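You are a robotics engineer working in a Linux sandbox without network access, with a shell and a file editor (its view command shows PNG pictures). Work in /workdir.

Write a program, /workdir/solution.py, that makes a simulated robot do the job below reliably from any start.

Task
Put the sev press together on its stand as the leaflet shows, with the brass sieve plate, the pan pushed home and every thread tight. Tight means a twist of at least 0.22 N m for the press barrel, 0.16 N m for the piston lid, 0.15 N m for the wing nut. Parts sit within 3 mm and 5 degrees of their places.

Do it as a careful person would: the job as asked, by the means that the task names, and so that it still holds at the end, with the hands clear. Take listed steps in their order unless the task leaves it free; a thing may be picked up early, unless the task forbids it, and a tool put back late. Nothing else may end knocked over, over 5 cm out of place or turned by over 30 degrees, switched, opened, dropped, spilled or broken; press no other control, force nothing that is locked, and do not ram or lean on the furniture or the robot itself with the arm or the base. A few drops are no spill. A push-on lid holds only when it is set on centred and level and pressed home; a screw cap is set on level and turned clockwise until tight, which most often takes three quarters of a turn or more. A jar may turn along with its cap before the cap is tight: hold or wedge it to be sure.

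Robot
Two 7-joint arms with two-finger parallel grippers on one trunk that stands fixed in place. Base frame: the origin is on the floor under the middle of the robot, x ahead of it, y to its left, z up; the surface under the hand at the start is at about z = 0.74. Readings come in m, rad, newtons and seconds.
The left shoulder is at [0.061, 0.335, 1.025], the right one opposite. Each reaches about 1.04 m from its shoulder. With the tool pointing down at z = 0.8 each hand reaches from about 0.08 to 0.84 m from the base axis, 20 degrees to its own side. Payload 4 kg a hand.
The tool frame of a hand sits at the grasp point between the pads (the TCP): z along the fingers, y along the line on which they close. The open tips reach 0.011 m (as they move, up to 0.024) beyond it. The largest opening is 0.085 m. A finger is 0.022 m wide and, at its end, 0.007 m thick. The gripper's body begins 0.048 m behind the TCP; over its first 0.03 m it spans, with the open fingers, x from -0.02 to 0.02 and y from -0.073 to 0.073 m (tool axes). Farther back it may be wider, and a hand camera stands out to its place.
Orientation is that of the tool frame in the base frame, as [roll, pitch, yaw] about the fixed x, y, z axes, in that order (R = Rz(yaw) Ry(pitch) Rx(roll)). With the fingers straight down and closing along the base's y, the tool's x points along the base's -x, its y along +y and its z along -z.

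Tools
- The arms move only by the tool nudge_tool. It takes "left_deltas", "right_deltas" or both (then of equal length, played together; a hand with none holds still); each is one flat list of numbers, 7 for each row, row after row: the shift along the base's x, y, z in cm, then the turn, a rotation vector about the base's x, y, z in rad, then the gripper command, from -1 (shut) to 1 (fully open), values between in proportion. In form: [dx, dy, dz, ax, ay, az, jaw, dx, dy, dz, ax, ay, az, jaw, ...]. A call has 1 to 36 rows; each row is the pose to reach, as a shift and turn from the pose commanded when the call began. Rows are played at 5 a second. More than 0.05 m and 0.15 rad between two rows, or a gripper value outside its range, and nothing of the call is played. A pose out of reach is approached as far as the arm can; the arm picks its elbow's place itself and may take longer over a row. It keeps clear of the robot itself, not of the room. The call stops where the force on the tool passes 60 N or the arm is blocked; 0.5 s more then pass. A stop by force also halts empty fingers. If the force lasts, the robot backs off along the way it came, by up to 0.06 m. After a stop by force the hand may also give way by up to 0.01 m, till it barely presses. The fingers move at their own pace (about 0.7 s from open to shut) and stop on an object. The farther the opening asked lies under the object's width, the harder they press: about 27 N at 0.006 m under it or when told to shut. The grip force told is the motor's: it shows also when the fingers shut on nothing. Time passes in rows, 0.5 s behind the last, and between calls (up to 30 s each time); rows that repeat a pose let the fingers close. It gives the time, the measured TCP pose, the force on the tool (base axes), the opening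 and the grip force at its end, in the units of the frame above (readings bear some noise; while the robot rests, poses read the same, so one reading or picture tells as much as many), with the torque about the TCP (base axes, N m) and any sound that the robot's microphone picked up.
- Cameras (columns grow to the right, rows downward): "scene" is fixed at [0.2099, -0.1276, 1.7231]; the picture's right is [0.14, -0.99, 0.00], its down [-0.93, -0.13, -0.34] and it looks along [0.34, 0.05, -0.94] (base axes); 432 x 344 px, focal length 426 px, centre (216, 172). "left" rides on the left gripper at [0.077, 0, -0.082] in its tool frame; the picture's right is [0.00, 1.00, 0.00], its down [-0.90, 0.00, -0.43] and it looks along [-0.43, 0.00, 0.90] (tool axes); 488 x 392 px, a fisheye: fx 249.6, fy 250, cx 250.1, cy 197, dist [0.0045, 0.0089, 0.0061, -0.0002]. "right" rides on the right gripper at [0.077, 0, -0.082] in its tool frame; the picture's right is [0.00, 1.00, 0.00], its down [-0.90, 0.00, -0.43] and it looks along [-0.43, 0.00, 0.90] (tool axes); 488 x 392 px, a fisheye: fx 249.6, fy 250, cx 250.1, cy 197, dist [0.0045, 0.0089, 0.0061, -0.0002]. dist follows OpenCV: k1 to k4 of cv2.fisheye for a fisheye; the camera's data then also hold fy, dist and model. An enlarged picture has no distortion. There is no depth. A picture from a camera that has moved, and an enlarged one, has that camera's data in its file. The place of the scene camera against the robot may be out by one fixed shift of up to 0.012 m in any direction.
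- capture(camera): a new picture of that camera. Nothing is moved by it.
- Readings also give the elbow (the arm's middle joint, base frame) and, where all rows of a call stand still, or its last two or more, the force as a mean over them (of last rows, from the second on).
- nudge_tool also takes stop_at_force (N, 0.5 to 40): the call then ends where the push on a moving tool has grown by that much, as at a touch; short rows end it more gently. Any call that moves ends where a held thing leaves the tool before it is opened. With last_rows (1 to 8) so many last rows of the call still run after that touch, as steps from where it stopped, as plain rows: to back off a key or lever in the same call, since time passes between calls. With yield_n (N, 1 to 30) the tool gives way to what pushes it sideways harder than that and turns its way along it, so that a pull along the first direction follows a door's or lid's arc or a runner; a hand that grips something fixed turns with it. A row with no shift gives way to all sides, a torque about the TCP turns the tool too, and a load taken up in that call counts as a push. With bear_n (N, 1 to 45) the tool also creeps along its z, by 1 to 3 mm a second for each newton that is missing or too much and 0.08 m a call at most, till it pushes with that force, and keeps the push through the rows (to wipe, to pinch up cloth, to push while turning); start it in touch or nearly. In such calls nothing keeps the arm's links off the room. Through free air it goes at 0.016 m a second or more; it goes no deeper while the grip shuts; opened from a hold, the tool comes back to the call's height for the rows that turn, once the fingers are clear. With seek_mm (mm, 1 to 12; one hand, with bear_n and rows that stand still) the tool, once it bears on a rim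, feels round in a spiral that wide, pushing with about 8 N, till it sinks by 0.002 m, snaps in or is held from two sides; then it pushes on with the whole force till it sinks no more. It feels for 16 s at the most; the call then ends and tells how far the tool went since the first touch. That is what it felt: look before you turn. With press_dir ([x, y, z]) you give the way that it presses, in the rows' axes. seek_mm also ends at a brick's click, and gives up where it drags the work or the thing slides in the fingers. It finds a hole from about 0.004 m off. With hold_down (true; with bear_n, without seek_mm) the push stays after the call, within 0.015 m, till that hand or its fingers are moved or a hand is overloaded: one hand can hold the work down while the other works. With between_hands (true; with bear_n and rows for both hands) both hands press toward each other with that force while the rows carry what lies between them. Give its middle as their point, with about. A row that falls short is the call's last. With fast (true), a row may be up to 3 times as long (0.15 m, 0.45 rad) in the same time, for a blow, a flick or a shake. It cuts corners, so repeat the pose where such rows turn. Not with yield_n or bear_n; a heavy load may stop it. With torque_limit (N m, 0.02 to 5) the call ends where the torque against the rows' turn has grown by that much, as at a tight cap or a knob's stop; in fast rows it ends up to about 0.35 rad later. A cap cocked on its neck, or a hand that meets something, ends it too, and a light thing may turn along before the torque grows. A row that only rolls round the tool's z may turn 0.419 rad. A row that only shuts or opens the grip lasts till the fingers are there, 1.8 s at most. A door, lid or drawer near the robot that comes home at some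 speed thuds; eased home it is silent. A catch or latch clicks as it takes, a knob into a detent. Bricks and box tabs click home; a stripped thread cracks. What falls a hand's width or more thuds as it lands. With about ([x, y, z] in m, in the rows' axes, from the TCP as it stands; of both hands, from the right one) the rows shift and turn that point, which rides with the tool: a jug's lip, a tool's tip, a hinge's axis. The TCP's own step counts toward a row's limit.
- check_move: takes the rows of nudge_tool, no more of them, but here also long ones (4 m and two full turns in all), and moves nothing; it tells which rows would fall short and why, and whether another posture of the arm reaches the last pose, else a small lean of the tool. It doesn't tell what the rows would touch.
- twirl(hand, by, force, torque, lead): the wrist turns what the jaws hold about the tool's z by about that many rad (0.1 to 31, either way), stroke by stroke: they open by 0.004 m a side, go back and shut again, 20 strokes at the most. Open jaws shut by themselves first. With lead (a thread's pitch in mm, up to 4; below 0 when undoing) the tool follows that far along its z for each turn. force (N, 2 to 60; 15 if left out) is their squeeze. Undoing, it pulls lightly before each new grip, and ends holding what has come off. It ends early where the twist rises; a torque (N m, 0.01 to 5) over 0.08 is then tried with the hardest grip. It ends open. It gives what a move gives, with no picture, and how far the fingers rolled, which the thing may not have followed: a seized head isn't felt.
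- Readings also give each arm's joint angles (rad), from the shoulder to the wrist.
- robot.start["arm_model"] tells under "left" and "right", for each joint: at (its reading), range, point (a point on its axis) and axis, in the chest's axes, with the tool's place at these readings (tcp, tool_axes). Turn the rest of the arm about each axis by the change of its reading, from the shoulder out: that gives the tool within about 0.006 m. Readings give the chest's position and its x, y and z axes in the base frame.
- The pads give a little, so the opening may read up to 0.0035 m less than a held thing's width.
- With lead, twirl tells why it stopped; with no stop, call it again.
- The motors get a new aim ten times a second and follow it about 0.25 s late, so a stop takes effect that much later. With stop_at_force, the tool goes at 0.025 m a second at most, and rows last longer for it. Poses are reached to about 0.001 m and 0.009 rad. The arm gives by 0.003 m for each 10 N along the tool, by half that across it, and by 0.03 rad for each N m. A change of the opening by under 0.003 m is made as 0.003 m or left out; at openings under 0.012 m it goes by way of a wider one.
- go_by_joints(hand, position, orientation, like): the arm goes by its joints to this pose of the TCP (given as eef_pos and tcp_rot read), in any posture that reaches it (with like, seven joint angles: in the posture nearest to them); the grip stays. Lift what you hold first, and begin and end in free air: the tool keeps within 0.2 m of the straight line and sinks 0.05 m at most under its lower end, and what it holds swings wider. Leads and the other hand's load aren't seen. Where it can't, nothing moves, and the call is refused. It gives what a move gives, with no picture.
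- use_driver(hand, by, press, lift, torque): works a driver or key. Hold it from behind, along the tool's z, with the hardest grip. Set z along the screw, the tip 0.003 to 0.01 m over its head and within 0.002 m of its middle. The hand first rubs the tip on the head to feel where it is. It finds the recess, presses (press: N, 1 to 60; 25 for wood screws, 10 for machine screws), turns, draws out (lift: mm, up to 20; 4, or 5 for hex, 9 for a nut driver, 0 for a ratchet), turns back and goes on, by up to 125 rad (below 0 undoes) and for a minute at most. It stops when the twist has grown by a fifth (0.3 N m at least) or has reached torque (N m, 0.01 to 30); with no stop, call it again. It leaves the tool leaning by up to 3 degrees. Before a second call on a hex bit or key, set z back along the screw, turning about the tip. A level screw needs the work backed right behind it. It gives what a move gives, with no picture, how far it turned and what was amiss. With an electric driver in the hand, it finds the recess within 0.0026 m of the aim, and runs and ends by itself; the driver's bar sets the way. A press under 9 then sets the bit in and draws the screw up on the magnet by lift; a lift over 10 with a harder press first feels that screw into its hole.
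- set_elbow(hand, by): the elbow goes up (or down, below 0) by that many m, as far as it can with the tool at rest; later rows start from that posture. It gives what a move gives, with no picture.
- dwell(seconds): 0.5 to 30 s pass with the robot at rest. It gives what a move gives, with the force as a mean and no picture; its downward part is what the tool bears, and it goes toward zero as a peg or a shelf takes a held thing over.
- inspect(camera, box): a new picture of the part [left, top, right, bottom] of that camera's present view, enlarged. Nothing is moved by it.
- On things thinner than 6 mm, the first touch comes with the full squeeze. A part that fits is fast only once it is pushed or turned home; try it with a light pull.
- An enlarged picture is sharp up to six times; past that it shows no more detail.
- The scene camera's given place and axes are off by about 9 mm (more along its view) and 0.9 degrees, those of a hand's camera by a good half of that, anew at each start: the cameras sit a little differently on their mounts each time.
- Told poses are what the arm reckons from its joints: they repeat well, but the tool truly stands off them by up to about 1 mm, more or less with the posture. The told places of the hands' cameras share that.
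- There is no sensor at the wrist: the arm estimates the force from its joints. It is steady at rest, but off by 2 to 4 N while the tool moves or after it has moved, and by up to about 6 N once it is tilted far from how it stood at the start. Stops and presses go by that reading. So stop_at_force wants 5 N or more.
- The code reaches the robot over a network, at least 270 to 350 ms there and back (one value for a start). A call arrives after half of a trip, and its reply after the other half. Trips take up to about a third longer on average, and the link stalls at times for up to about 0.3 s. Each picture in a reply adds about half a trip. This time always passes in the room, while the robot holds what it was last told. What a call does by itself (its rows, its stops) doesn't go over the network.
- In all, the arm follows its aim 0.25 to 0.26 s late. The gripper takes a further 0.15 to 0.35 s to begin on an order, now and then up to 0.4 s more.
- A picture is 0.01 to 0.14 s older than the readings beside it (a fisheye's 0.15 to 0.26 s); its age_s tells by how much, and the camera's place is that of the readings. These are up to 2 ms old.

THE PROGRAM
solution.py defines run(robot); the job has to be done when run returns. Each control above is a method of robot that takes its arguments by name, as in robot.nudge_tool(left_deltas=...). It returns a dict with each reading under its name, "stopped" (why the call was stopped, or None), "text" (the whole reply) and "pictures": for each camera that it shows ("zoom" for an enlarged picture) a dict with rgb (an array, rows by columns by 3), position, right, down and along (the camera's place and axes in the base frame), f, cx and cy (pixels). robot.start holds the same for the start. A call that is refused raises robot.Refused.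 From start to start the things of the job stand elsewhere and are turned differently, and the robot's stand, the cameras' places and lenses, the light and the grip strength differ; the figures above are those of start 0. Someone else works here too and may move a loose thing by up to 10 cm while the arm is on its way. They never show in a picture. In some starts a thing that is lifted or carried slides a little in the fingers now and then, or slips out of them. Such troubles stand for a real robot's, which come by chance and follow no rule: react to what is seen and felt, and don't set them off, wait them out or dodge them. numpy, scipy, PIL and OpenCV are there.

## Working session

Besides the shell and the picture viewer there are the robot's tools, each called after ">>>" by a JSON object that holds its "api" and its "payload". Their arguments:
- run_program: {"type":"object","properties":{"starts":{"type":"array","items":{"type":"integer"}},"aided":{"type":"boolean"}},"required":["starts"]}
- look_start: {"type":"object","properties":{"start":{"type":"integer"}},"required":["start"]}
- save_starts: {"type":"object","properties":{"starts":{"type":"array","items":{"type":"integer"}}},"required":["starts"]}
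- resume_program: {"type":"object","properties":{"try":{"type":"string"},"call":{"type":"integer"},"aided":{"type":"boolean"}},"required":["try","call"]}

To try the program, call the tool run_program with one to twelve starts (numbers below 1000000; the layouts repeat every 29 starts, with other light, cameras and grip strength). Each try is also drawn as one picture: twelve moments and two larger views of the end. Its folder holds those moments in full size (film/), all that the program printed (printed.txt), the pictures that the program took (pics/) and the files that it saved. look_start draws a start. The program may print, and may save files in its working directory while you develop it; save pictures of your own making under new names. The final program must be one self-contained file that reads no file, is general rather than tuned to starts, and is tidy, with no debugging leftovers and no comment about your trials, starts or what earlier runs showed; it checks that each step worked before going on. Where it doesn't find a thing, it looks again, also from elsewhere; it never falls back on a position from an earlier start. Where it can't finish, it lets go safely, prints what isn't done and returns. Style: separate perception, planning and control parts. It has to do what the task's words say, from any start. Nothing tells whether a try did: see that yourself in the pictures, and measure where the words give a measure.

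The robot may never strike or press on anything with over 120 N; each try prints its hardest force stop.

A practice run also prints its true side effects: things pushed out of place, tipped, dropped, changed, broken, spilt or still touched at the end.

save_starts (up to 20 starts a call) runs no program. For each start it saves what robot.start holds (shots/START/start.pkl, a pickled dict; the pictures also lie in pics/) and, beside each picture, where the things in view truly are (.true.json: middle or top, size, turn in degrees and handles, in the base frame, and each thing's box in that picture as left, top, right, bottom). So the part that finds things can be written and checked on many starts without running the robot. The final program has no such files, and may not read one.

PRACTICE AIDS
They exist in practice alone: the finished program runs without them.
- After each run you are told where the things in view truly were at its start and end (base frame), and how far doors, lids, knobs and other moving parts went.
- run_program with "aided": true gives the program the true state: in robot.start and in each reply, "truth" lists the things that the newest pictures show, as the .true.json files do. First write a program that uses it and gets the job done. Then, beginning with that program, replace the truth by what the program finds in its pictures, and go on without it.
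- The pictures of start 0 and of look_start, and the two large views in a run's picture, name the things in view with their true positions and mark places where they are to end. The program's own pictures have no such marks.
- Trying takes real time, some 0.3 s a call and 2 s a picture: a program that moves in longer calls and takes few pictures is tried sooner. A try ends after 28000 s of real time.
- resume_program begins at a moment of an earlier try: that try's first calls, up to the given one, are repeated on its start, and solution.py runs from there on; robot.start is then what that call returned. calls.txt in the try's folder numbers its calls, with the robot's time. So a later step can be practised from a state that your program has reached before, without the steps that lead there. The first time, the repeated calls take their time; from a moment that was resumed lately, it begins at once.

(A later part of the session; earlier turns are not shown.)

View /workdir/v/a.png

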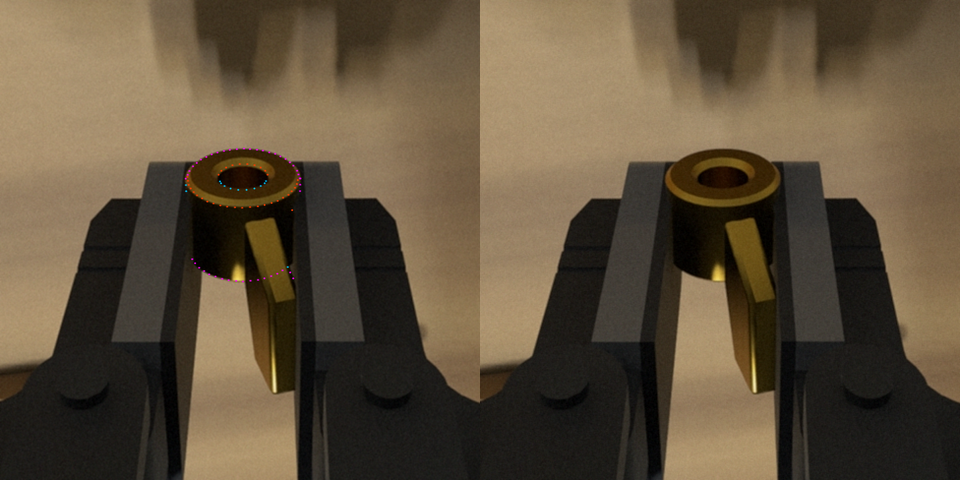

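```bash
cd /workdir && ls && wc -l src/*.py x/*.py && cat src/a_geometry.py src/a_things.py
```

```text
__pycache__
build.py
cal0.pkl
data
dev.py
lib.py
lst.py
m1.py
m2.py
m3.py
m4.py
measure.py
mm.py
mont.py
o1.txt
o2.txt
off.py
pics
runs
shots
solution.py
src
start0
t1.py
t2.py
t3.py
t4.py
t5.py
truth.py
v
x
  266 src/a_geometry.py
  170 src/a_things.py
  448 src/b_view.py
  152 src/c_reach.py
  185 src/c_tasks.py
   98 src/d_arm.py
  151 src/e_bench.py
   69 src/f_job.py
   42 x/dev.py
   10 x/e1.py
   30 x/e2.py
   17 x/e3.py
   14 x/e4.py
    7 x/e5.py
   21 x/e6.py
   16 x/e7.py
    9 x/e8.py
   20 x/e9.py
   27 x/fit.py
   55 x/gather.py
 1807 total
"""Assembles the sev press: pan, cup, sieve plate, barrel, lid, crank and wing nut on the stand.

The file has five parts: geometry (shapes of the things and the hand), perception (poses from
pictures), planning (reach, clearance, grasps), control (arm moves) and the job itself.
Poses are 4 x 4 matrices in the base frame. Shapes are written in mm; all else is in m.
"""
import functools
import itertools
from dataclasses import dataclass, field

import cv2
import numpy as np
from scipy.spatial.transform import Rotation

# ======================================================================================
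# Geometry
# ======================================================================================

MM = 0.001
X, Y, Z = np.eye(3)
TABLE = 0.74
WIDEST = 0.085
MOUNT = np.array([[0, -0.90254, -0.43061, 0.077], [1, 0, 0, 0], [0, -0.43061, 0.90254, -0.082], [0, 0, 0, 1]])
DOWN = np.diag([-1.0, 1.0, -1.0, 1.0])
BRASS, STEEL, GREEN, RED, WOOD, BLACK, PAPER = range(7)


def unit(v):
    v = np.asarray(v, float)
    return v / np.maximum(np.linalg.norm(v, axis=-1, keepdims=True), 1e-12)


def wrap(angle, period=2 * np.pi):
    return (angle + period / 2) % period - period / 2


def pose_of(rotation=None, position=(0, 0, 0)):
    pose = np.eye(4)
    if rotation is not None:
        pose[:3, :3] = rotation
    pose[:3, 3] = position
    return pose


def shift(x=0.0, y=0.0, z=0.0):
    return pose_of(position=(x, y, z))


def turn(rotvec, about=(0, 0, 0)):
    rotation = cv2.Rodrigues(np.asarray(rotvec, float))[0]
    return pose_of(rotation, np.asarray(about) - rotation @ about)


def inverse(pose):
    return pose_of(pose[:3, :3].T, -pose[:3, :3].T @ pose[:3, 3])


def apply(pose, points):
    return np.asarray(points) @ pose[:3, :3].T + pose[:3, 3]


def rotvec_between(start, end):
    """The turn, about base axes, that takes one pose's axes to the other's."""
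    return Rotation.from_matrix(end[:3, :3] @ start[:3, :3].T).as_rotvec()


def swing(a, b):
    """The shortest turn that takes direction a to direction b."""
    normal = np.cross(a, b)
    return unit(normal) * angle_between(a, b)


def angle_between(a, b):
    return float(np.arctan2(np.linalg.norm(np.cross(a, b)), np.dot(a, b)))


def heading(vector):
    return float(np.arctan2(vector[1], vector[0]))


def level(angle):
    return np.array([np.cos(angle), np.sin(angle), 0.0])


def circle(radius, centre=(0, 0), sides=None):
    angles = np.linspace(0, 2 * np.pi, sides or (36 if radius > 12 else 20), endpoint=False)
    return np.column_stack([np.cos(angles), np.sin(angles)]) * radius + centre


def rectangle(x, y, corner=0.0):
    centres = [(x[1] - corner, y[1] - corner), (x[0] + corner, y[1] - corner),
               (x[0] + corner, y[0] + corner), (x[1] - corner, y[0] + corner)]
    arc = np.linspace(0, np.pi / 2, 5) if corner else [0.0]
    return np.array([centre + corner * level(k * np.pi / 2 + a)[:2]
                     for k, centre in enumerate(centres) for a in arc])


class Prism:
    """A convex outline (counter-clockwise, mm) drawn out along z, with an optional hole."""

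    def __init__(self, outline, z, material, hole=None, rounding=0.4, frame=None):
        self.outline = np.asarray(outline, float) * MM
        self.hole = None if hole is None else np.asarray(hole, float) * MM
        self.z = np.asarray(z, float) * MM
        self.material = material
        self.rounding = rounding * MM
        self.frame = np.eye(4) if frame is None else frame
        caps = np.array([[0, 0, -1, -self.z[0]], [0, 0, 1, self.z[1]]])
        self.planes = self._placed(np.vstack([self._sides(self.outline), caps]))
        self.hole_planes = None if hole is None else self._placed(self._sides(self.hole))
        self.corners = apply(self.frame, [[*p, z] for z in self.z for p in self.outline])

    @staticmethod
    def _sides(outline):
        along = unit(np.roll(outline, -1, axis=0) - outline)
        normals = np.column_stack([along[:, 1], -along[:, 0], np.zeros(len(along))])
        return np.column_stack([normals, np.sum(normals[:, :2] * outline, axis=1)])

    def _placed(self, planes):
        normals = planes[:, :3] @ self.frame[:3, :3].T
        return np.column_stack([normals, planes[:, 3] + normals @ self.frame[:3, 3]])

    def distance(self, points):
        """A lower bound of each point's distance from the body; negative inside."""
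        gap = (points @ self.planes[:, :3].T - self.planes[:, 3]).max(axis=1)
        if self.hole is None:
            return gap
        inner = (points @ self.hole_planes[:, :3].T - self.hole_planes[:, 3]).max(axis=1)
        return np.maximum(gap, -inner)

    def entry(self, eye, rays):
        """How far each ray from the eye runs before it meets the body (inf for a miss)."""
        near, far = self._span(self.planes, eye, rays)
        if self.hole is not None:
            hole_near, hole_far = self._span(self.hole_planes, eye, rays)
            near = np.where((hole_near <= near) & (near < hole_far), hole_far, near)
        return np.where((near < far) & (far > 0), near, np.inf)

    @staticmethod
    def _span(planes, eye, rays):
        rate = rays @ planes[:, :3].T + 1e-12
        reach = (planes[:, 3] - planes[:, :3] @ eye) / rate
        return (np.where(rate < 0, reach, -np.inf).max(axis=1),
                np.where(rate > 0, reach, np.inf).min(axis=1))

    def edges(self, step):
        """Samples along all edges: point, tangent and the normals of the two faces."""
        rows = []
        heights = self.z[0] + self._spread(self.z[1] - self.z[0], step)
        for outline, sign in ((self.outline, 1), (self.hole, -1)):
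            if outline is None:
                continue
            normals = sign * self._sides(outline)[:, :3]
            legs = np.roll(outline, -1, axis=0) - outline
            ends = np.cumsum(np.linalg.norm(legs, axis=1))
            for run in self._spread(ends[-1], step):
                k = np.searchsorted(ends, run)
                along = unit(legs[k])
                point = outline[k] + legs[k] - (ends[k] - run) * along
                rows += [[*point, z, *along, 0, *normals[k], *cap]
                         for z, cap in zip(self.z, (-Z, Z))]
            if sign > 0:
                rows += [[*point, z, *Z, *normals[k], *normals[k - 1]]
                         for k, point in enumerate(outline) for z in heights]
        rows = np.array(rows).reshape(-1, 4, 3) @ self.frame[:3, :3].T
        rows[:, 0] += self.frame[:3, 3]
        return rows

    @staticmethod
    def _spread(length, step):
        count = int(length / step + 1.0137)
        return (np.arange(count) + 0.5) * length / count


def box(x, y, z, material, **options):
    return Prism(rectangle(sorted(x), sorted(y)), z, material, **options)


def tube(radius, z, material, bore=0.0, centre=(0, 0), **options):
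    hole = circle(bore, centre) if bore else None
    return Prism(circle(radius, centre), z, material, hole, **options)


@dataclass
class Edges:
    """Edge samples of a shape that one eye can see, in the shape's frame."""
    points: np.ndarray
    across: np.ndarray
    material: np.ndarray
    outline: np.ndarray
    contour: np.ndarray
    index: np.ndarray

    def take(self, chosen):
        return Edges(*(values[chosen] for values in vars(self).values()))


class Shape:
    """A rigid union of prisms."""

    def __init__(self, prisms, step=2.0):
        self.prisms = prisms
        self.step = step * MM
        samples, owners = [], []
        for k, prism in enumerate(prisms):
            rows = prism.edges(self.step)
            buried = np.zeros(len(rows), bool)
            for other in prisms[:k] + prisms[k + 1:]:
                for a, b in ((1, -1), (-1, 1)):
                    probe = rows[:, 0] + 0.15 * MM * (a * rows[:, 2] + b * rows[:, 3])
                    buried |= other.distance(probe) < 0
            samples.append(rows[~buried])
            owners += [k] * len(samples[-1])
        self.points, self.tangents, self.face_a, self.face_b = np.vstack(samples).transpose(1, 0, 2)
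        self.material = np.array([prism.material for prism in prisms])[owners]
        self.rounding = np.array([prism.rounding for prism in prisms])[owners, None]
        self.corners = np.vstack([prism.corners for prism in prisms])
        self.low, self.high = self.corners.min(axis=0), self.corners.max(axis=0)
        self.centre = (self.low + self.high) / 2
        self.radius = np.linalg.norm(self.corners - self.centre, axis=1).max()
        spaced = np.unique(np.round(self.points / (4 * MM)), axis=0, return_index=True)[1]
        self.probes = np.vstack([self.points[spaced], self.corners])

    def distance(self, points):
        return np.min([prism.distance(points) for prism in self.prisms], axis=0)

    def entry(self, eye, rays):
        return np.min([prism.entry(eye, rays) for prism in self.prisms], axis=0)

    def lowest(self, pose):
        return float((self.corners @ pose[2, :3]).min() + pose[2, 3])

    def seen_from(self, eye, every=1):
        """The edges that face the eye and that the shape itself does not hide."""
        rays = self.points - eye
        front_a = np.sum(rays * self.face_a, axis=1) < 0
        front_b = np.sum(rays * self.face_b, axis=1) < 0
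        bend = np.sum(self.face_a * self.face_b, axis=1)
        index = np.flatnonzero((front_a != front_b) | (front_a & front_b & (bend < 0.7)))[::every]
        contour = (front_a != front_b)[index]
        outward = self.face_a[index] + self.face_b[index]
        across = unit(np.cross(self.tangents[index], rays[index]))
        across *= np.where(np.sum(across * outward, axis=1) < 0, -1, 1)[:, None]
        bulge = np.where(contour[:, None], across, unit(outward))
        points = self.points[index] + self.rounding[index] * (bulge - outward / (1 + bend[index, None]))
        probes = self.points[index] + 0.25 * MM * bulge - eye
        depth = np.linalg.norm(probes, axis=1)
        hit = self.entry(eye, probes / depth[:, None])
        edges = Edges(points, across, self.material[index], contour & np.isinf(hit), contour, index)
        return edges.take(hit > depth - 0.3 * MM)


def gap_between(body, other, limit):
    """The distance between two (shape, pose) bodies, or limit if it is at least that."""
    relative = inverse(other[1]) @ body[1]
    apart = np.linalg.norm(apply(relative, body[0].centre) - other[0].centre)
    if apart > body[0].radius + other[0].radius + limit:
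        return limit
    for moved, fixed, pose in ((body[0], other[0], relative), (other[0], body[0], inverse(relative))):
        points = apply(pose, moved.probes)
        near = np.all((points > fixed.low - limit) & (points < fixed.high + limit), axis=1)
        if near.any():
            limit = min(limit, float(fixed.distance(points[near]).min()))
    return limit


def stand_shape():
    prisms = [box((-50, 105), (-70, 70), (3, 7.5), GREEN, rounding=1.2),
              tube(45, (55.7, 66), GREEN, bore=29.4, rounding=0.8),
              box((-48.8, -42.2), (-41.7, 41.7), (7.5, 28.5), GREEN, rounding=1.0)]
    for side in (1, -1):
        prisms += [box((-29.7, 29.7), (side * 42.2, side * 53.7), (7.5, 66), GREEN, rounding=1.2),
                   box((-22.3, 22.3), (side * 36, side * 44), (55.7, 66), GREEN, rounding=1.0)]
        prisms += [box((end * 6.7, end * 14.9), (side * 33, side * 50), (66, 74.1), GREEN, rounding=1.2)
                   for end in (1, -1)]
    return Shape(prisms, 3.0)


def pan_shape():
    inner = rectangle((-48.7, 48.7), (-39.2, 39.2), 7.2)
    return Shape([Prism(rectangle((-50, 50), (-40.5, 40.5), 8.5), (3, 18), STEEL, inner, rounding=0.3),
                  Prism(rectangle((-49, 49), (-39.5, 39.5), 7.5), (0, 3.2), STEEL, rounding=3.0),
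                  box((50, 53.4), (-13, 13), (6.4, 42), STEEL)], 2.5)


def cup_shape():
    lugs = [box((side * 27, side * 42.8), (-5.9, 5.9), (10, 17.9), BRASS, rounding=0.6) for side in (1, -1)]
    return Shape([tube(29.05, (7, 24), BRASS, bore=25.8, rounding=0.8),
                  tube(28.7, (0, 8), BRASS, bore=19)] + lugs)


def plate_shape(material):
    return Shape([tube(24.7, (0, 2.7), material, rounding=0.8)], 1.5)


def barrel_shape():
    return Shape([tube(25, (0, 75), BRASS, bore=22.5, rounding=0.8)])


def board_shape(half, fittings=()):
    return Shape([box((-half, half), (-half, half), (0, 10), WOOD, rounding=1.0), *fittings], 5.0)


def railed_board_shape():
    return board_shape(100, [box((-66, -54), (5, 85), (10, 17), WOOD), tube(2.8, (10, 17), WOOD, centre=(-60, -60))])


def leaflet_shape():
    lean = turn(Y * 0.47)
    return Shape([box((-2, 0), (-210, 210), (0, 297), PAPER, frame=lean)], 6.0)


def lid_shape():
    return Shape([tube(21, (0, 9), STEEL, rounding=1.5),
                  tube(29.7, (5.8, 21.5), BRASS, rounding=1.5),
                  tube(10.1, (21.5, 30.6), BRASS, rounding=0.8),
                  tube(6.1, (30.6, 54.9), STEEL),
                  tube(9, (54.9, 58), STEEL),
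                  box((-3.9, 3.9), (-3.9, 3.9), (58, 67.4), STEEL),
                  tube(2.6, (67.4, 79.5), STEEL, rounding=1.0)], 1.5)


def crank_shape():
    hole = rectangle((-4.7, 4.7), (-4.7, 4.7))
    return Shape([box((-9.8, 9.8), (-9.8, 9.8), (0, 11), STEEL, hole=hole),
                  box((9, 69.8), (-6.5, 6.5), (0, 5.2), STEEL),
                  tube(8.7, (8, 38.3), RED, centre=(62, 0), rounding=4.0)], 1.5)


def nut_shape():
    wing = [(7, 2.4), (17, 8.4), (17.8, 20.8), (11.2, 20.8), (7, 12.4)]
    wings = [Prism(wing, (-2, 2), BRASS, frame=turn(Z * side) @ turn(X * np.pi / 2)) for side in (0, np.pi)]
    return Shape([tube(7.6, (0, 11.7), BRASS, bore=3.1, rounding=0.8)] + wings, 1.0)


@dataclass(eq=False)
class Thing:
    """A thing on the table. match is the agreement with pictures that a true pose reaches; folds
    counts its like turns about z (0: round); tilts are the turns from upright in which it can
    rest; lift is how high above the table it may rest."""
    name: str
    shape: Shape
    colour: int
    match: float
    folds: int = 1
    tilts: tuple = ()
    lift: float = 0.02
    pose: np.ndarray = None
    fitted: bool = False

    @property
    def body(self):
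        return self.shape, self.pose

    @property
    def centre(self):
        return apply(self.pose, self.shape.centre)

    def rests(self):
        """Each way to rest on z = 0 over the origin, with the share of a turn after which it repeats."""
        rests = []
        for tilt in ((0, 0, 0), *self.tilts):
            pose = turn(np.radians(tilt)) @ shift(*-self.shape.centre)
            turns = 1 if abs(pose[2, 2]) < 0.999 else 1 / self.folds if self.folds else 0
            rests.append((shift(z=-self.shape.lowest(pose)) @ pose, turns))
        return rests

    def twins(self, pose):
        """The poses that the thing's symmetry makes the same as this one."""
        if not self.folds:
            pose = pose @ turn(Z * (heading(pose[2]) - np.pi / 2))
        count = self.folds or 24
        return np.array([pose @ turn(Z * 2 * np.pi * k / count) for k in range(count)])

    def turn_between(self, a, b):
        """The least turn between two poses, allowing for the thing's symmetry."""
        tilt = swing(a[:3, 2], b[:3, 2])
        spin = heading((inverse(turn(tilt) @ a) @ b)[:3, 0])
        return np.hypot(np.linalg.norm(tilt), wrap(spin, 2 * np.pi / self.folds) if self.folds else 0)


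def press_things():
    return [Thing("stand", stand_shape(), GREEN, 0.40, lift=0),
            Thing("large board", board_shape(110), WOOD, 0.40, 4, lift=0),
            Thing("small board", railed_board_shape(), WOOD, 0.40, 4, lift=0),
            Thing("leaflet", leaflet_shape(), PAPER, 0.35, lift=0),
            Thing("pan", pan_shape(), STEEL, 0.41),
            Thing("cup", cup_shape(), BRASS, 0.48, 2, ((180, 0, 0), (90, 0, 0))),
            Thing("sieve plate", plate_shape(BRASS), BRASS, 0.57, 0),
            Thing("slot plate", plate_shape(STEEL), STEEL, 0.60, 0),
            Thing("barrel", barrel_shape(), BRASS, 0.39, 0, ((90, 0, 0),)),
            Thing("crank", crank_shape(), RED, 0.39, 1, ((90, 0, 0), (-90, 0, 0))),
            Thing("lid", lid_shape(), BRASS, 0.37, 0, ((90, 0, 0), (115, 0, 0))),
            Thing("wing nut", nut_shape(), BRASS, 0.47, 2, ((90, 0, 0), (180, 0, 0)))]


def tip_reach(opening):
    """How far the fingertips stand beyond the TCP; they swing forward as they close."""
    return 0.0244 - 0.0572 + np.sqrt(0.0572 ** 2 - (opening / 2 - 0.0051) ** 2)


def pad_prisms(opening):
    half, tip = opening / 2 / MM, tip_reach(opening) / MM
    face = rectangle((-11, 11), (tip - 37.5, tip), 3.0)
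    return [Prism(face, sorted((side * half, side * (half + 6.7))), BLACK, frame=turn(X * np.pi / 2), rounding=0.3)
            for side in (1, -1)]


@functools.lru_cache(maxsize=None)
def gripper_shapes(millimetres):
    half, tip = millimetres / 2, tip_reach(millimetres * MM) / MM
    fingers = pad_prisms(millimetres * MM) + [box((-20, 20), (-30, 30), (-85, -48), BLACK)]
    link = [(half + 1, tip - 39), (7, -62), (7, -85), (60 + half / 4, -92 + (42 - half) / 2.2),
            (61 + half / 4, -72 + (42 - half) / 2.2), (half + 33, tip - 38), (half + 14, tip - 36)]
    link = cv2.convexHull(np.float32(link))[:, 0]
    for side in (1, -1):
        fingers += [box((-7.5, 7.5), (side * (half + 6), side * (half + 14)), (tip - 40, tip - 6), BLACK),
                    Prism(link, (-19.5, 19.5), BLACK, frame=turn(Z * side * np.pi / 2) @ turn(X * np.pi / 2))]
    wrist = [Prism(circle(39, sides=12), (-140, -78), BLACK),
             Prism(circle(48, sides=12), (-330, -140), BLACK),
             box((-60, -36), (-26, 26), (-132, -80), BLACK),
             box((36, 84), (-48, 48), (-172, -135), BLACK),
             box((-17, 17), (-17, 17), (-32, 0), BLACK, frame=shift(0.077, 0, -0.079) @ turn(-Y * 0.445))]
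    return Shape(fingers, 6.0), Shape(fingers + wrist, 6.0)


def finger_shape(opening):
    """The part of the hand that its own camera sees."""
    return gripper_shapes(int(round(np.clip(opening, 0, WIDEST) / MM)))[0]


def hand_shape(opening):
    return gripper_shapes(int(round(np.clip(opening, 0, WIDEST) / MM)))[1]
```

```bash
cd /workdir && cat src/b_view.py
```

```text
# ======================================================================================
# Perception
# ======================================================================================

LOOSE = (0.01, 0.01, 0.01, 0.3, 0.3, 0.3)
FLAT = (0.01, 0.01, 0.01, 0.003, 0.003, 0.2)
RESTING = (0.01, 0.01, 0.001, 0.01, 0.01, 0.2)


class Camera:
    """What has been learnt about one camera: its offset on its mount, how its told place differs
    from what the tool's readings give, and its colour cast."""

    def __init__(self):
        self.offset = np.eye(4)
        self.drift = np.zeros(3)
        self.count = 0
        self.gains = np.ones(3, np.float32)

    def compare(self, picture, tool):
        self.count += 1
        self.drift += (apply(tool, MOUNT[:3, 3]) - picture["position"] - self.drift) / self.count

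    def balance(self, rgb):
        """Takes the pale table top, which fills most of the picture, as grey."""
        pixels = cv2.blur(rgb, (5, 5))[::3, ::3].reshape(-1, 3).astype(np.float32) + 1
        pixels = pixels[pixels.min(axis=1) > np.percentile(pixels.min(axis=1), 60)]
        tint = np.median(pixels / pixels.mean(axis=1, keepdims=True), axis=0)
        self.gains = (1 / tint).astype(np.float32)


def ramp(values, low, high):
    return np.clip((values - low) / (high - low), 0, 1)


class View:
    """One picture with its camera's pose, its material maps and the fingers that block it."""

    def __init__(self, picture, camera, opening=None):
        axes = np.column_stack([picture[name] for name in ("right", "down", "along")])
        self.told = pose_of(Rotation.from_matrix(axes).as_matrix(), picture["position"])
        self.camera = camera
        self.blockers = [] if opening is None else [(finger_shape(opening), self.tool)]
        self.focal = np.array([picture["f"], picture.get("fy", picture["f"])])
        self.middle = np.array([picture["cx"], picture["cy"]]) - 0.5
        self.lens = picture["dist"] if picture.get("model") == "fisheye" else None
        self.raw = picture["rgb"]
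        self.size = np.array(self.raw.shape[1::-1])
        self.rgb = self.raw.astype(np.float32) / 255 * camera.gains
        self._cache = {}

    @property
    def pose(self):
        return shift(*self.camera.drift) @ self.told @ self.camera.offset

    @property
    def tool(self):
        """The tool's pose when the picture was taken; it is steadier than the readings."""
        return shift(*self.camera.drift) @ self.told @ inverse(MOUNT)

    @property
    def eye(self):
        return self.pose[:3, 3]

    def project(self, points):
        local = apply(inverse(self.pose), points)
        if self.lens is None:
            return local[..., :2] / np.maximum(local[..., 2:], 1e-3) * self.focal + self.middle
        spread = np.linalg.norm(local[..., :2], axis=-1, keepdims=True)
        angle = np.arctan2(spread, local[..., 2:])
        bent = angle * (1 + sum(k * angle ** (2 * n + 2) for n, k in enumerate(self.lens)))
        return unit(local[..., :2]) * bent * self.focal + self.middle

    def inside(self, pixels, margin=3):
        within = np.all((pixels >= margin) & (pixels <= self.size - 1 - margin), axis=-1)
        if self.lens is not None:
            within &= np.linalg.norm(pixels - self.size / 2, axis=-1) < 0.54 * self.size[0]
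        return within

    def sees(self, points, others=()):
        """Which points lie in the picture and are not hidden by the hand or by other bodies."""
        visible = self.inside(self.project(points))
        for shape, pose in self.blockers + list(others):
            back = inverse(pose)
            eye = apply(back, self.eye)
            rays = apply(back, points[visible]) - eye
            depth = np.linalg.norm(rays, axis=1)
            visible[visible] = shape.entry(eye, rays / depth[:, None]) > depth - 1.5 * MM
        return visible

    def pixels_per_metre(self, point):
        return self.focal[0] / np.linalg.norm(point - self.eye)

    def share(self, material):
        """How much each pixel's colour looks like the material, from 0 to 1."""
        if material not in self._cache:
            red, green, blue = cv2.split(cv2.GaussianBlur(self.rgb, (0, 0), 0.8) + 0.02)
            yellow = (green - blue) / (green + blue)
            warm = (red - green) / (red + green)
            if material == BRASS:
                matt = ramp(yellow, 0.26, 0.38) * ramp(warm, 0.42, 0.34)
                shine = ramp(yellow, 0.05, 0.10) * ramp(warm, 0.055, 0.03) * ramp(green, 0.7, 0.85)
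                share = np.maximum(matt, shine) * ramp(warm, -0.08, -0.04)
            elif material == GREEN:
                share = ramp(-warm, 0.06, 0.13) * ramp(yellow, -0.03, 0.02)
            elif material == RED:
                share = ramp(warm - yellow, 0.06, 0.13) * ramp(warm, 0.1, 0.16)
            elif material == WOOD:
                share = ramp(yellow, 0.05, 0.10) * ramp(yellow, 0.38, 0.26) * ramp(warm, 0.03, 0.08)
            elif material == BLACK:
                share = ramp(red + green + blue, 0.9, 0.6) * ramp(np.hypot(yellow, warm), 0.25, 0.15)
            else:
                share = ramp(np.hypot(yellow, warm), 0.12, 0.07)
            self._cache[material] = share
        return self._cache[material]

    def slopes(self, blur):
        """Brightness and colour gradients at a blur, relative to the local brightness."""
        blur = float(2 ** (np.round(2 * np.log2(max(blur, 1.0))) / 2))
        if ("slopes", blur) not in self._cache:
            mix = np.array([[0.3, 0.55, 0.15], [1.2, -1.2, 0], [0.5, 0.7, -1.2]], np.float32)
            image = cv2.GaussianBlur(self.rgb @ mix.T, (0, 0), blur)
            light = cv2.GaussianBlur(image[..., 0], (0, 0), 2 * blur)[..., None] + 0.1
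            gain = 2.5 * np.hypot(blur, 1.0) / 8 / light
            self._cache["slopes", blur] = [cv2.Sobel(image, -1, *d) * gain for d in ((1, 0), (0, 1))]
        return self._cache["slopes", blur]

    def ridges(self, blur):
        """Edge strength from 0 to 1 for each of six directions across the edge."""
        blur = float(2 ** (np.round(2 * np.log2(max(blur, 1.0))) / 2))
        if ("ridges", blur) not in self._cache:
            gx, gy = self.slopes(blur)
            response = np.array([edge_response(gx, gy, *level(a)[:2].astype(np.float32))
                                 for a in np.arange(6) * np.pi / 6])
            self._cache["ridges", blur] = response / (response + 0.15)
        return self._cache["ridges", blur]


def edge_response(gx, gy, nx, ny):
    """How much stronger the gradient is along the direction n than across it."""
    return np.sqrt(np.maximum(((gx * nx + gy * ny) ** 2 - (gy * nx - gx * ny) ** 2).sum(axis=-1), 0))


def sample(image, pixels):
    pixels = pixels.astype(np.float32)
    return cv2.remap(image, pixels[..., 0], pixels[..., 1], cv2.INTER_LINEAR,
                     borderMode=cv2.BORDER_REPLICATE)


@dataclass
class Matches:
    """Picture edges found beside a shape's edges: how far across each lies and how well it suits."""
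    view: View
    edges: Edges
    local: np.ndarray
    across: np.ndarray
    offsets: np.ndarray
    strength: np.ndarray

    def residuals(self, pose, width):
        """Per sample: the remaining gap to the picture's edge, and the weight of that gap."""
        moved = apply(inverse(self.view.pose) @ pose, self.edges.points) - self.local
        gaps = self.offsets - np.sum(moved * self.across, axis=1, keepdims=True)
        likely = self.strength * np.exp(-0.5 * (gaps / width) ** 2)
        total = likely.sum(axis=1)
        weight = total / (total + 0.15) * np.where(self.edges.contour, 1.0, 0.35)
        return (likely * gaps).sum(axis=1) / np.maximum(total, 1e-9), weight

    def jacobian(self, pose, pivot):
        """How the gaps close as the shape shifts and turns about a pivot (base axes)."""
        across = self.across @ self.view.pose[:3, :3].T
        return np.hstack([across, np.cross(apply(pose, self.edges.points) - pivot, across)])


def colour_step(material, inner, outer):
    """How well the colours on both sides of an outline suit a thing of this material."""
    if material in (STEEL, PAPER):
        return 0.15 + inner * (0.85 - 0.3 * outer)
    return 0.2 + 0.8 * np.maximum(inner - outer, 0)


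def match_edges(view, shape, pose, reach, others=(), every=1):
    """Searches the picture across each visible edge of the shape, up to reach on either side."""
    edges = shape.seen_from(apply(inverse(pose), view.eye), every)
    edges = edges.take(view.sees(apply(pose, edges.points), others))
    if len(edges.points) < 4:
        return None
    points, across = apply(pose, edges.points), edges.across @ pose[:3, :3].T
    scale = view.pixels_per_metre(points.mean(axis=0))
    blur = max(1.0, reach * scale / 9)
    count = max(4, int(reach * scale / (0.7 * blur)))
    steps = np.linspace(-1, 1, 2 * count + 1) * max(reach, 3 / scale)
    pixels = view.project(points[:, None] + steps[:, None] * across[:, None])
    along = view.project(points + MM * unit(np.cross(across, points - view.eye))) - pixels[:, count]
    tx, ty = unit(along).T[:, :, None, None]
    gx, gy = (sample(slope, pixels) for slope in view.slopes(blur))
    response = edge_response(gx, gy, -ty, tx)
    strength = response / (response + 0.15) * (response > 0.04) * view.inside(pixels)
    for material in np.unique(edges.material):
        rows = edges.material == material
        share = np.pad(sample(view.share(material), pixels[rows]), ((0, 0), (3, 3)), mode="edge")
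        inner, outer = share[:, :-6], share[:, 6:]
        strength[rows] *= np.where(edges.outline[rows, None], colour_step(material, inner, outer), 0.5)
    left, middle, right = response[:, :-2], response[:, 1:-1], response[:, 2:]
    peaks = strength[:, 1:-1] * ((middle > left) & (middle >= right))
    between = 0.5 * (left - right) / np.minimum(left - 2 * middle + right, -1e-6)
    offsets = steps[1:-1] + np.clip(between, -0.5, 0.5) * (steps[1] - steps[0])
    best = np.argsort(-peaks, axis=1)[:, :4]
    back = inverse(view.pose)
    return Matches(view, edges, apply(back, points), across @ back[:3, :3].T,
                   np.take_along_axis(offsets, best, 1), np.take_along_axis(peaks, best, 1))


def stepped(pose, step, pivot):
    return shift(*step[:3]) @ turn(step[3:], pivot) @ pose


def refine(shape, pose, views, reaches, others=(), spread=LOOSE, axes=np.eye(3), cameras=(), anchors=()):
    """Fits a pose to the edges in the views, searching up to each reach (mm) in turn.

    spread tells how far the pose may be off along and about the axes. The given cameras' offsets
    are fitted too; anchors are (view, shape, pose) of bodies whose places are known.
    """
    size = 6 + 6 * len(cameras)
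    frame = np.kron(np.eye(2), axes)
    prior = np.diag(np.tile([0.01] * 3 + [0.015] * 3, size // 6) ** -2.0)
    prior[:6, :6] = frame @ np.diag(np.asarray(spread, float) ** -2) @ frame.T
    moved = np.zeros(size)
    for reach in np.array(reaches) * MM:
        every = 1 + int(reach / shape.step / 2)
        found = [(match_edges(view, shape, pose, reach, others, every), None) for view in views]
        found += [(match_edges(view, body, place, reach), place) for view, body, place in anchors]
        for width in (reach / 2, reach / 3, reach / 4):
            pivot = apply(pose, shape.centre)
            normal, pull = prior.copy(), -prior @ moved
            for matches, place in found:
                if matches is None:
                    continue
                gaps, weights = matches.residuals(pose if place is None else place, width)
                weights *= 60 / max(len(gaps), 60) / (width ** 2 + (0.3 * MM) ** 2)
                rows = np.zeros((len(gaps), size))
                if place is None:
                    rows[:, :6] = matches.jacobian(pose, pivot)
                if matches.view.camera in cameras:
                    first = 6 + 6 * cameras.index(matches.view.camera)
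                    rows[:, first:first + 6] = -np.hstack([matches.across, np.cross(matches.local, matches.across)])
                normal += rows.T @ (rows * weights[:, None])
                pull += rows.T @ (gaps * weights)
            step = np.linalg.solve(normal, pull)
            moved += step
            pose = stepped(pose, step[:6], pivot)
            for camera, part in zip(cameras, step[6:].reshape(-1, 6)):
                camera.offset = camera.offset @ stepped(np.eye(4), part, np.zeros(3))
    return pose


def agreement(shape, pose, views, others=(), width=0.7 * MM):
    """How much of the shape's visible outline the views bear out, from 0 to 1."""
    scores = []
    for view in views:
        matches = match_edges(view, shape, pose, 2 * width, others)
        if matches is not None and matches.edges.outline.sum() >= 6:
            best = (matches.strength * np.exp(-0.5 * (matches.offsets / width) ** 2)).max(axis=1)
            weights = np.where(matches.edges.outline, 1.0, 0.15)
            scores.append(np.average(best, weights=weights))
    return float(np.prod(scores) ** (1 / len(scores))) if scores else 0.0


@functools.lru_cache(maxsize=None)
def outline_from(shape, direction):
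    edges = shape.seen_from(shape.centre + max(0.27, 2 * shape.radius) * unit(direction))
    chosen = np.flatnonzero(edges.outline)
    return edges.take(chosen[np.linspace(0, len(chosen) - 1, 64).astype(int)])


def scan(view, shape, poses, offsets, cell):
    """Scores the outline at each pose, shifted by each offset; also gives the share in sight."""
    eyes = [apply(inverse(pose), view.eye) - shape.centre for pose in poses]
    outlines = [outline_from(shape, tuple(np.round(6 * unit(eye)))) for eye in eyes]
    points = np.vstack([apply(pose, edges.points) for pose, edges in zip(poses, outlines)])
    across = np.vstack([edges.across @ pose[:3, :3].T for pose, edges in zip(poses, outlines)])
    materials = np.concatenate([edges.material for edges in outlines])
    visible = view.sees(points)
    scores = np.zeros((len(points), len(offsets)), np.float32)
    for material in np.unique(materials[visible]):
        rows = visible & (materials == material)
        pixels = view.project(points[rows])
        rates = np.stack([view.project(points[rows] + MM * axis) - pixels for axis in (X, Y, Z)], axis=1) / MM
        outward = view.project(points[rows] + cell * across[rows]) - pixels
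        places = pixels[:, None] + offsets @ rates
        ridges = view.ridges(0.6 * cell * view.pixels_per_metre(points[rows][0]))
        sector = np.round(np.arctan2(outward[:, 1], outward[:, 0]) * 6 / np.pi).astype(int) % 6
        column, row = np.moveaxis(np.clip(np.round(places), 0, view.size - 1).astype(int), -1, 0)
        inner, outer = (sample(view.share(material), places + side * outward[:, None]) for side in (-1, 1))
        scores[rows] = ridges[sector[:, None], row, column] * colour_step(material, inner, outer)
    return scores.reshape(len(poses), -1, len(offsets)).mean(axis=1), visible.reshape(len(poses), -1).mean(axis=1)


def best_places(shape, poses, views, offsets, cell):
    """Each pose at its best offset, as (score, pose), best first."""
    scans = [scan(view, shape, poses, offsets, cell) for view in views]
    total = sum(scores for scores, _ in scans) / (sum(seen for _, seen in scans)[:, None] + 0.15)
    return [(float(total[k].max()), shift(*offsets[total[k].argmax()]) @ poses[k])
            for k in np.argsort(-total.max(axis=1))]


def grid(radius, cell, heights=None):
    line = np.arange(-int(radius / cell), int(radius / cell) + 1) * cell
    return np.array(list(itertools.product(line, line, line if heights is None else heights)))


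def search(thing, views, middle, radius, cell, heights, count):
    """The best few distinct resting poses of a thing round a point, as (score, pose)."""
    poses = []
    for rest, turns in thing.rests:
        steps = max(1, int(turns * thing.shape.radius * 2 * np.pi / (3 * cell))) if turns else 1
        poses += [shift(*middle[:2], TABLE) @ turn(Z * 2 * np.pi * turns * k / steps) @ rest for k in range(steps)]
    found = []
    for score, pose in best_places(thing.shape, poses, views, grid(radius, cell, heights), cell):
        if len(found) < count and all(thing.turn_between(pose, other) > 0.45 for _, other in found):
            found.append((score, pose))
    return found


def tipped(thing, views, pose, cell):
    """The best pose among those tipped a little from the given one."""
    centre = apply(pose, thing.shape.centre)
    poses = [turn(rotvec, centre) @ pose for rotvec in grid(0.35, 0.17, (-0.12, 0, 0.12))]
    return best_places(thing.shape, poses, views, grid(3.5 * cell, cell), cell)[0][1]


def sightings(thing, views, area):
    """Likely poses of a thing in overview pictures of an area (two corners), best first."""
    cell = float(np.clip(thing.shape.radius / 15, 0.002, 0.005))
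    line = np.arange(-1, 1, 0.004 / (0.03 + thing.shape.radius)) * (0.03 + thing.shape.radius)
    patch = np.array(list(itertools.product(line, line, [0])))
    found = []
    for x, y in itertools.product(*(np.arange(low + 0.03, high + 0.03, 0.06) for low, high in zip(*area))):
        middle = np.array([x, y, TABLE + 0.015])
        ring = middle + 0.05 * np.array([level(angle) for angle in range(6)])
        view = max(views, key=lambda v: v.sees(ring).sum() ** 2 * v.pixels_per_metre(middle))
        pixels = view.project(middle + patch)[None]
        traces = sample(view.share(thing.colour), pixels) * sample(view.ridges(1).max(axis=0), pixels)
        if view.sees(ring).sum() >= 3 and np.sum(traces * view.inside(pixels) > 0.25) >= 3:
            found += search(thing, [view], middle, 0.032, cell, [thing.lift / 2], 1)
    kept = []
    for score, pose in sorted(found, key=lambda entry: -entry[0]):
        centre = apply(pose, thing.shape.centre)
        if all(np.linalg.norm(centre - apply(other, thing.shape.centre)) > 0.03 for other in kept):
            kept.append(pose)
    return kept


def laid_flat(thing, pose):
    """The nearest pose in which the thing rests flat, or None if it is well off all of them."""
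    ups = [rest[2, :3] for rest, _ in thing.rests]
    if not thing.folds:
        ups = [turn(Z * (heading(pose[2]) - heading(up)))[:3, :3] @ up for up in ups]
    tilt = min((swing(pose[:3, :3] @ up, Z) for up in ups), key=np.linalg.norm)
    return turn(tilt, apply(pose, thing.shape.centre)) @ pose if np.linalg.norm(tilt) < 0.12 else None


def polish(thing, views, pose, others=(), reaches=(2.5, 1.5, 1.2)):
    """Refines a pose, taking it as flat unless a tilt fits clearly better; gives (agreement, pose)."""
    width = 0.7 * MM + thing.shape.radius / 150
    free = refine(thing.shape, pose, views, reaches, others, LOOSE if thing.lift else RESTING)
    fits = [(agreement(thing.shape, free, views, others, width), free)]
    for start in (pose, free) if thing.lift else ():
        flat = laid_flat(thing, start)
        if flat is not None:
            flat = refine(thing.shape, flat, views, reaches, others, FLAT)
            fits.append((agreement(thing.shape, flat, views, others, width) + 0.03, flat))
    return max(fits, key=lambda fit: fit[0])


def recognise(thing, views, middle, others=(), radius=0.016):
    """The pose near a point that fits close views best, as (agreement, pose)."""
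    cell = float(np.clip(thing.shape.radius / 20, 0.0015, 0.005))
    heights = np.linspace(0, thing.lift, 1 + round(thing.lift / 0.005))
    reaches = (3 * cell / MM, 2 * cell / MM, 2.5, 1.5, 1.2)
    poses = [pose for _, pose in search(thing, views, middle, radius, cell, heights, 6 if thing.lift else 2)]
    if thing.lift:
        poses += [tipped(thing, views, pose, cell) for pose in poses]
    return max((polish(thing, views, pose, others, reaches) for pose in poses), key=lambda fit: fit[0])


def knurl_balance(pose, views):
    """How much more ribbed the barrel's upper half is than its lower half, as a logarithm."""
    ribbing = np.full(2, 1e-4)
    for view in views:
        angles = heading(apply(inverse(pose), view.eye)) + np.linspace(-1, 1, 100)
        ring = 25 * np.array([level(angle) for angle in angles])
        for k, low in enumerate((23, 42)):
            points = apply(pose, (ring + np.linspace(low, low + 10, 12)[:, None, None] * Z) * MM)
            line = np.log(sample(view.rgb[..., 1], view.project(points)).mean(axis=0) + 0.05)
            ribs = line - np.convolve(np.pad(line, 4, mode="edge"), np.ones(9) / 9, "valid")
            ribbing[k] += np.median(np.abs(ribs))
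    return float(np.log(ribbing[1] / ribbing[0]))


def find_leaflet(shape, views):
    """The pose of the leaflet, which stands at the back of the table and faces the robot."""
    poses = [shift(x, y, TABLE) @ turn(Z * yaw) for x in np.arange(0.7, 1.0, 0.06)
             for y in np.arange(-0.18, 0.2, 0.06) for yaw in np.linspace(-0.2, 0.2, 9)]
    best = best_places(shape, poses, views, grid(0.031, 0.006, [0]), 0.006)[:4]
    fits = [refine(shape, pose, views, (15, 10, 6, 4), spread=RESTING) for _, pose in best]
    return max(((agreement(shape, pose, views, width=0.003), pose) for pose in fits), key=lambda fit: fit[0])


def fit_camera(stand, views, middle, camera, pads):
    """Fits a camera's offset and the stand's pose to views of the stand; gives (agreement, pose)."""
    camera.offset = np.eye(4)
    pose = search(stand, views, middle, 0.025, 0.007, [0], 1)[0][1]
    for reaches, tilt in (((16, 12, 9, 6, 4, 3), 0.01), ((2, 1.5, 1, 1), 0.005)):
        pose = refine(stand.shape, pose, views, reaches, spread=(0.01, 0.01, 0.001, tilt, tilt, 0.2),
                      cameras=[camera], anchors=pads)
    return agreement(stand.shape, pose, views), pose


def settled(shape, pose, supports):
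    """The pose moved up or down onto the table or a support, if it is within 3 mm of resting."""
    points = apply(pose, shape.probes)
    ground = np.full(len(points), TABLE)
    for support, place in supports:
        local = apply(inverse(place), points)
        for prism in support.prisms:
            over = prism.distance(local * [1, 1, 0] + (prism.z[1] - 2 * MM) * Z) < -1.5 * MM
            ground[over] = np.maximum(ground[over], place[2, 3] + prism.z[1])
    gap = (points[:, 2] - ground).min()
    return shift(z=-gap) @ pose if abs(gap) < 0.003 else pose


def overlaps(body, others):
    """Whether a body takes up much the same place as one of the others."""
    points = apply(body[1], body[0].probes)
    return any(np.mean(shape.distance(apply(inverse(pose), points)) < 0.005) > 0.5 for shape, pose in others)


def hidden_share(eye, point, radius, bodies):
    """How much of a level disc round a point the bodies hide from an eye."""
    targets = point + radius * np.array([level(angle) for angle in range(6)])
    hidden = np.zeros(len(targets), bool)
    for shape, pose in bodies:
        start, ends = apply(inverse(pose), eye), apply(inverse(pose), targets)
        hidden |= shape.entry(start, unit(ends - start)) < np.linalg.norm(ends - start, axis=1) - 0.01
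    return hidden.mean()
```

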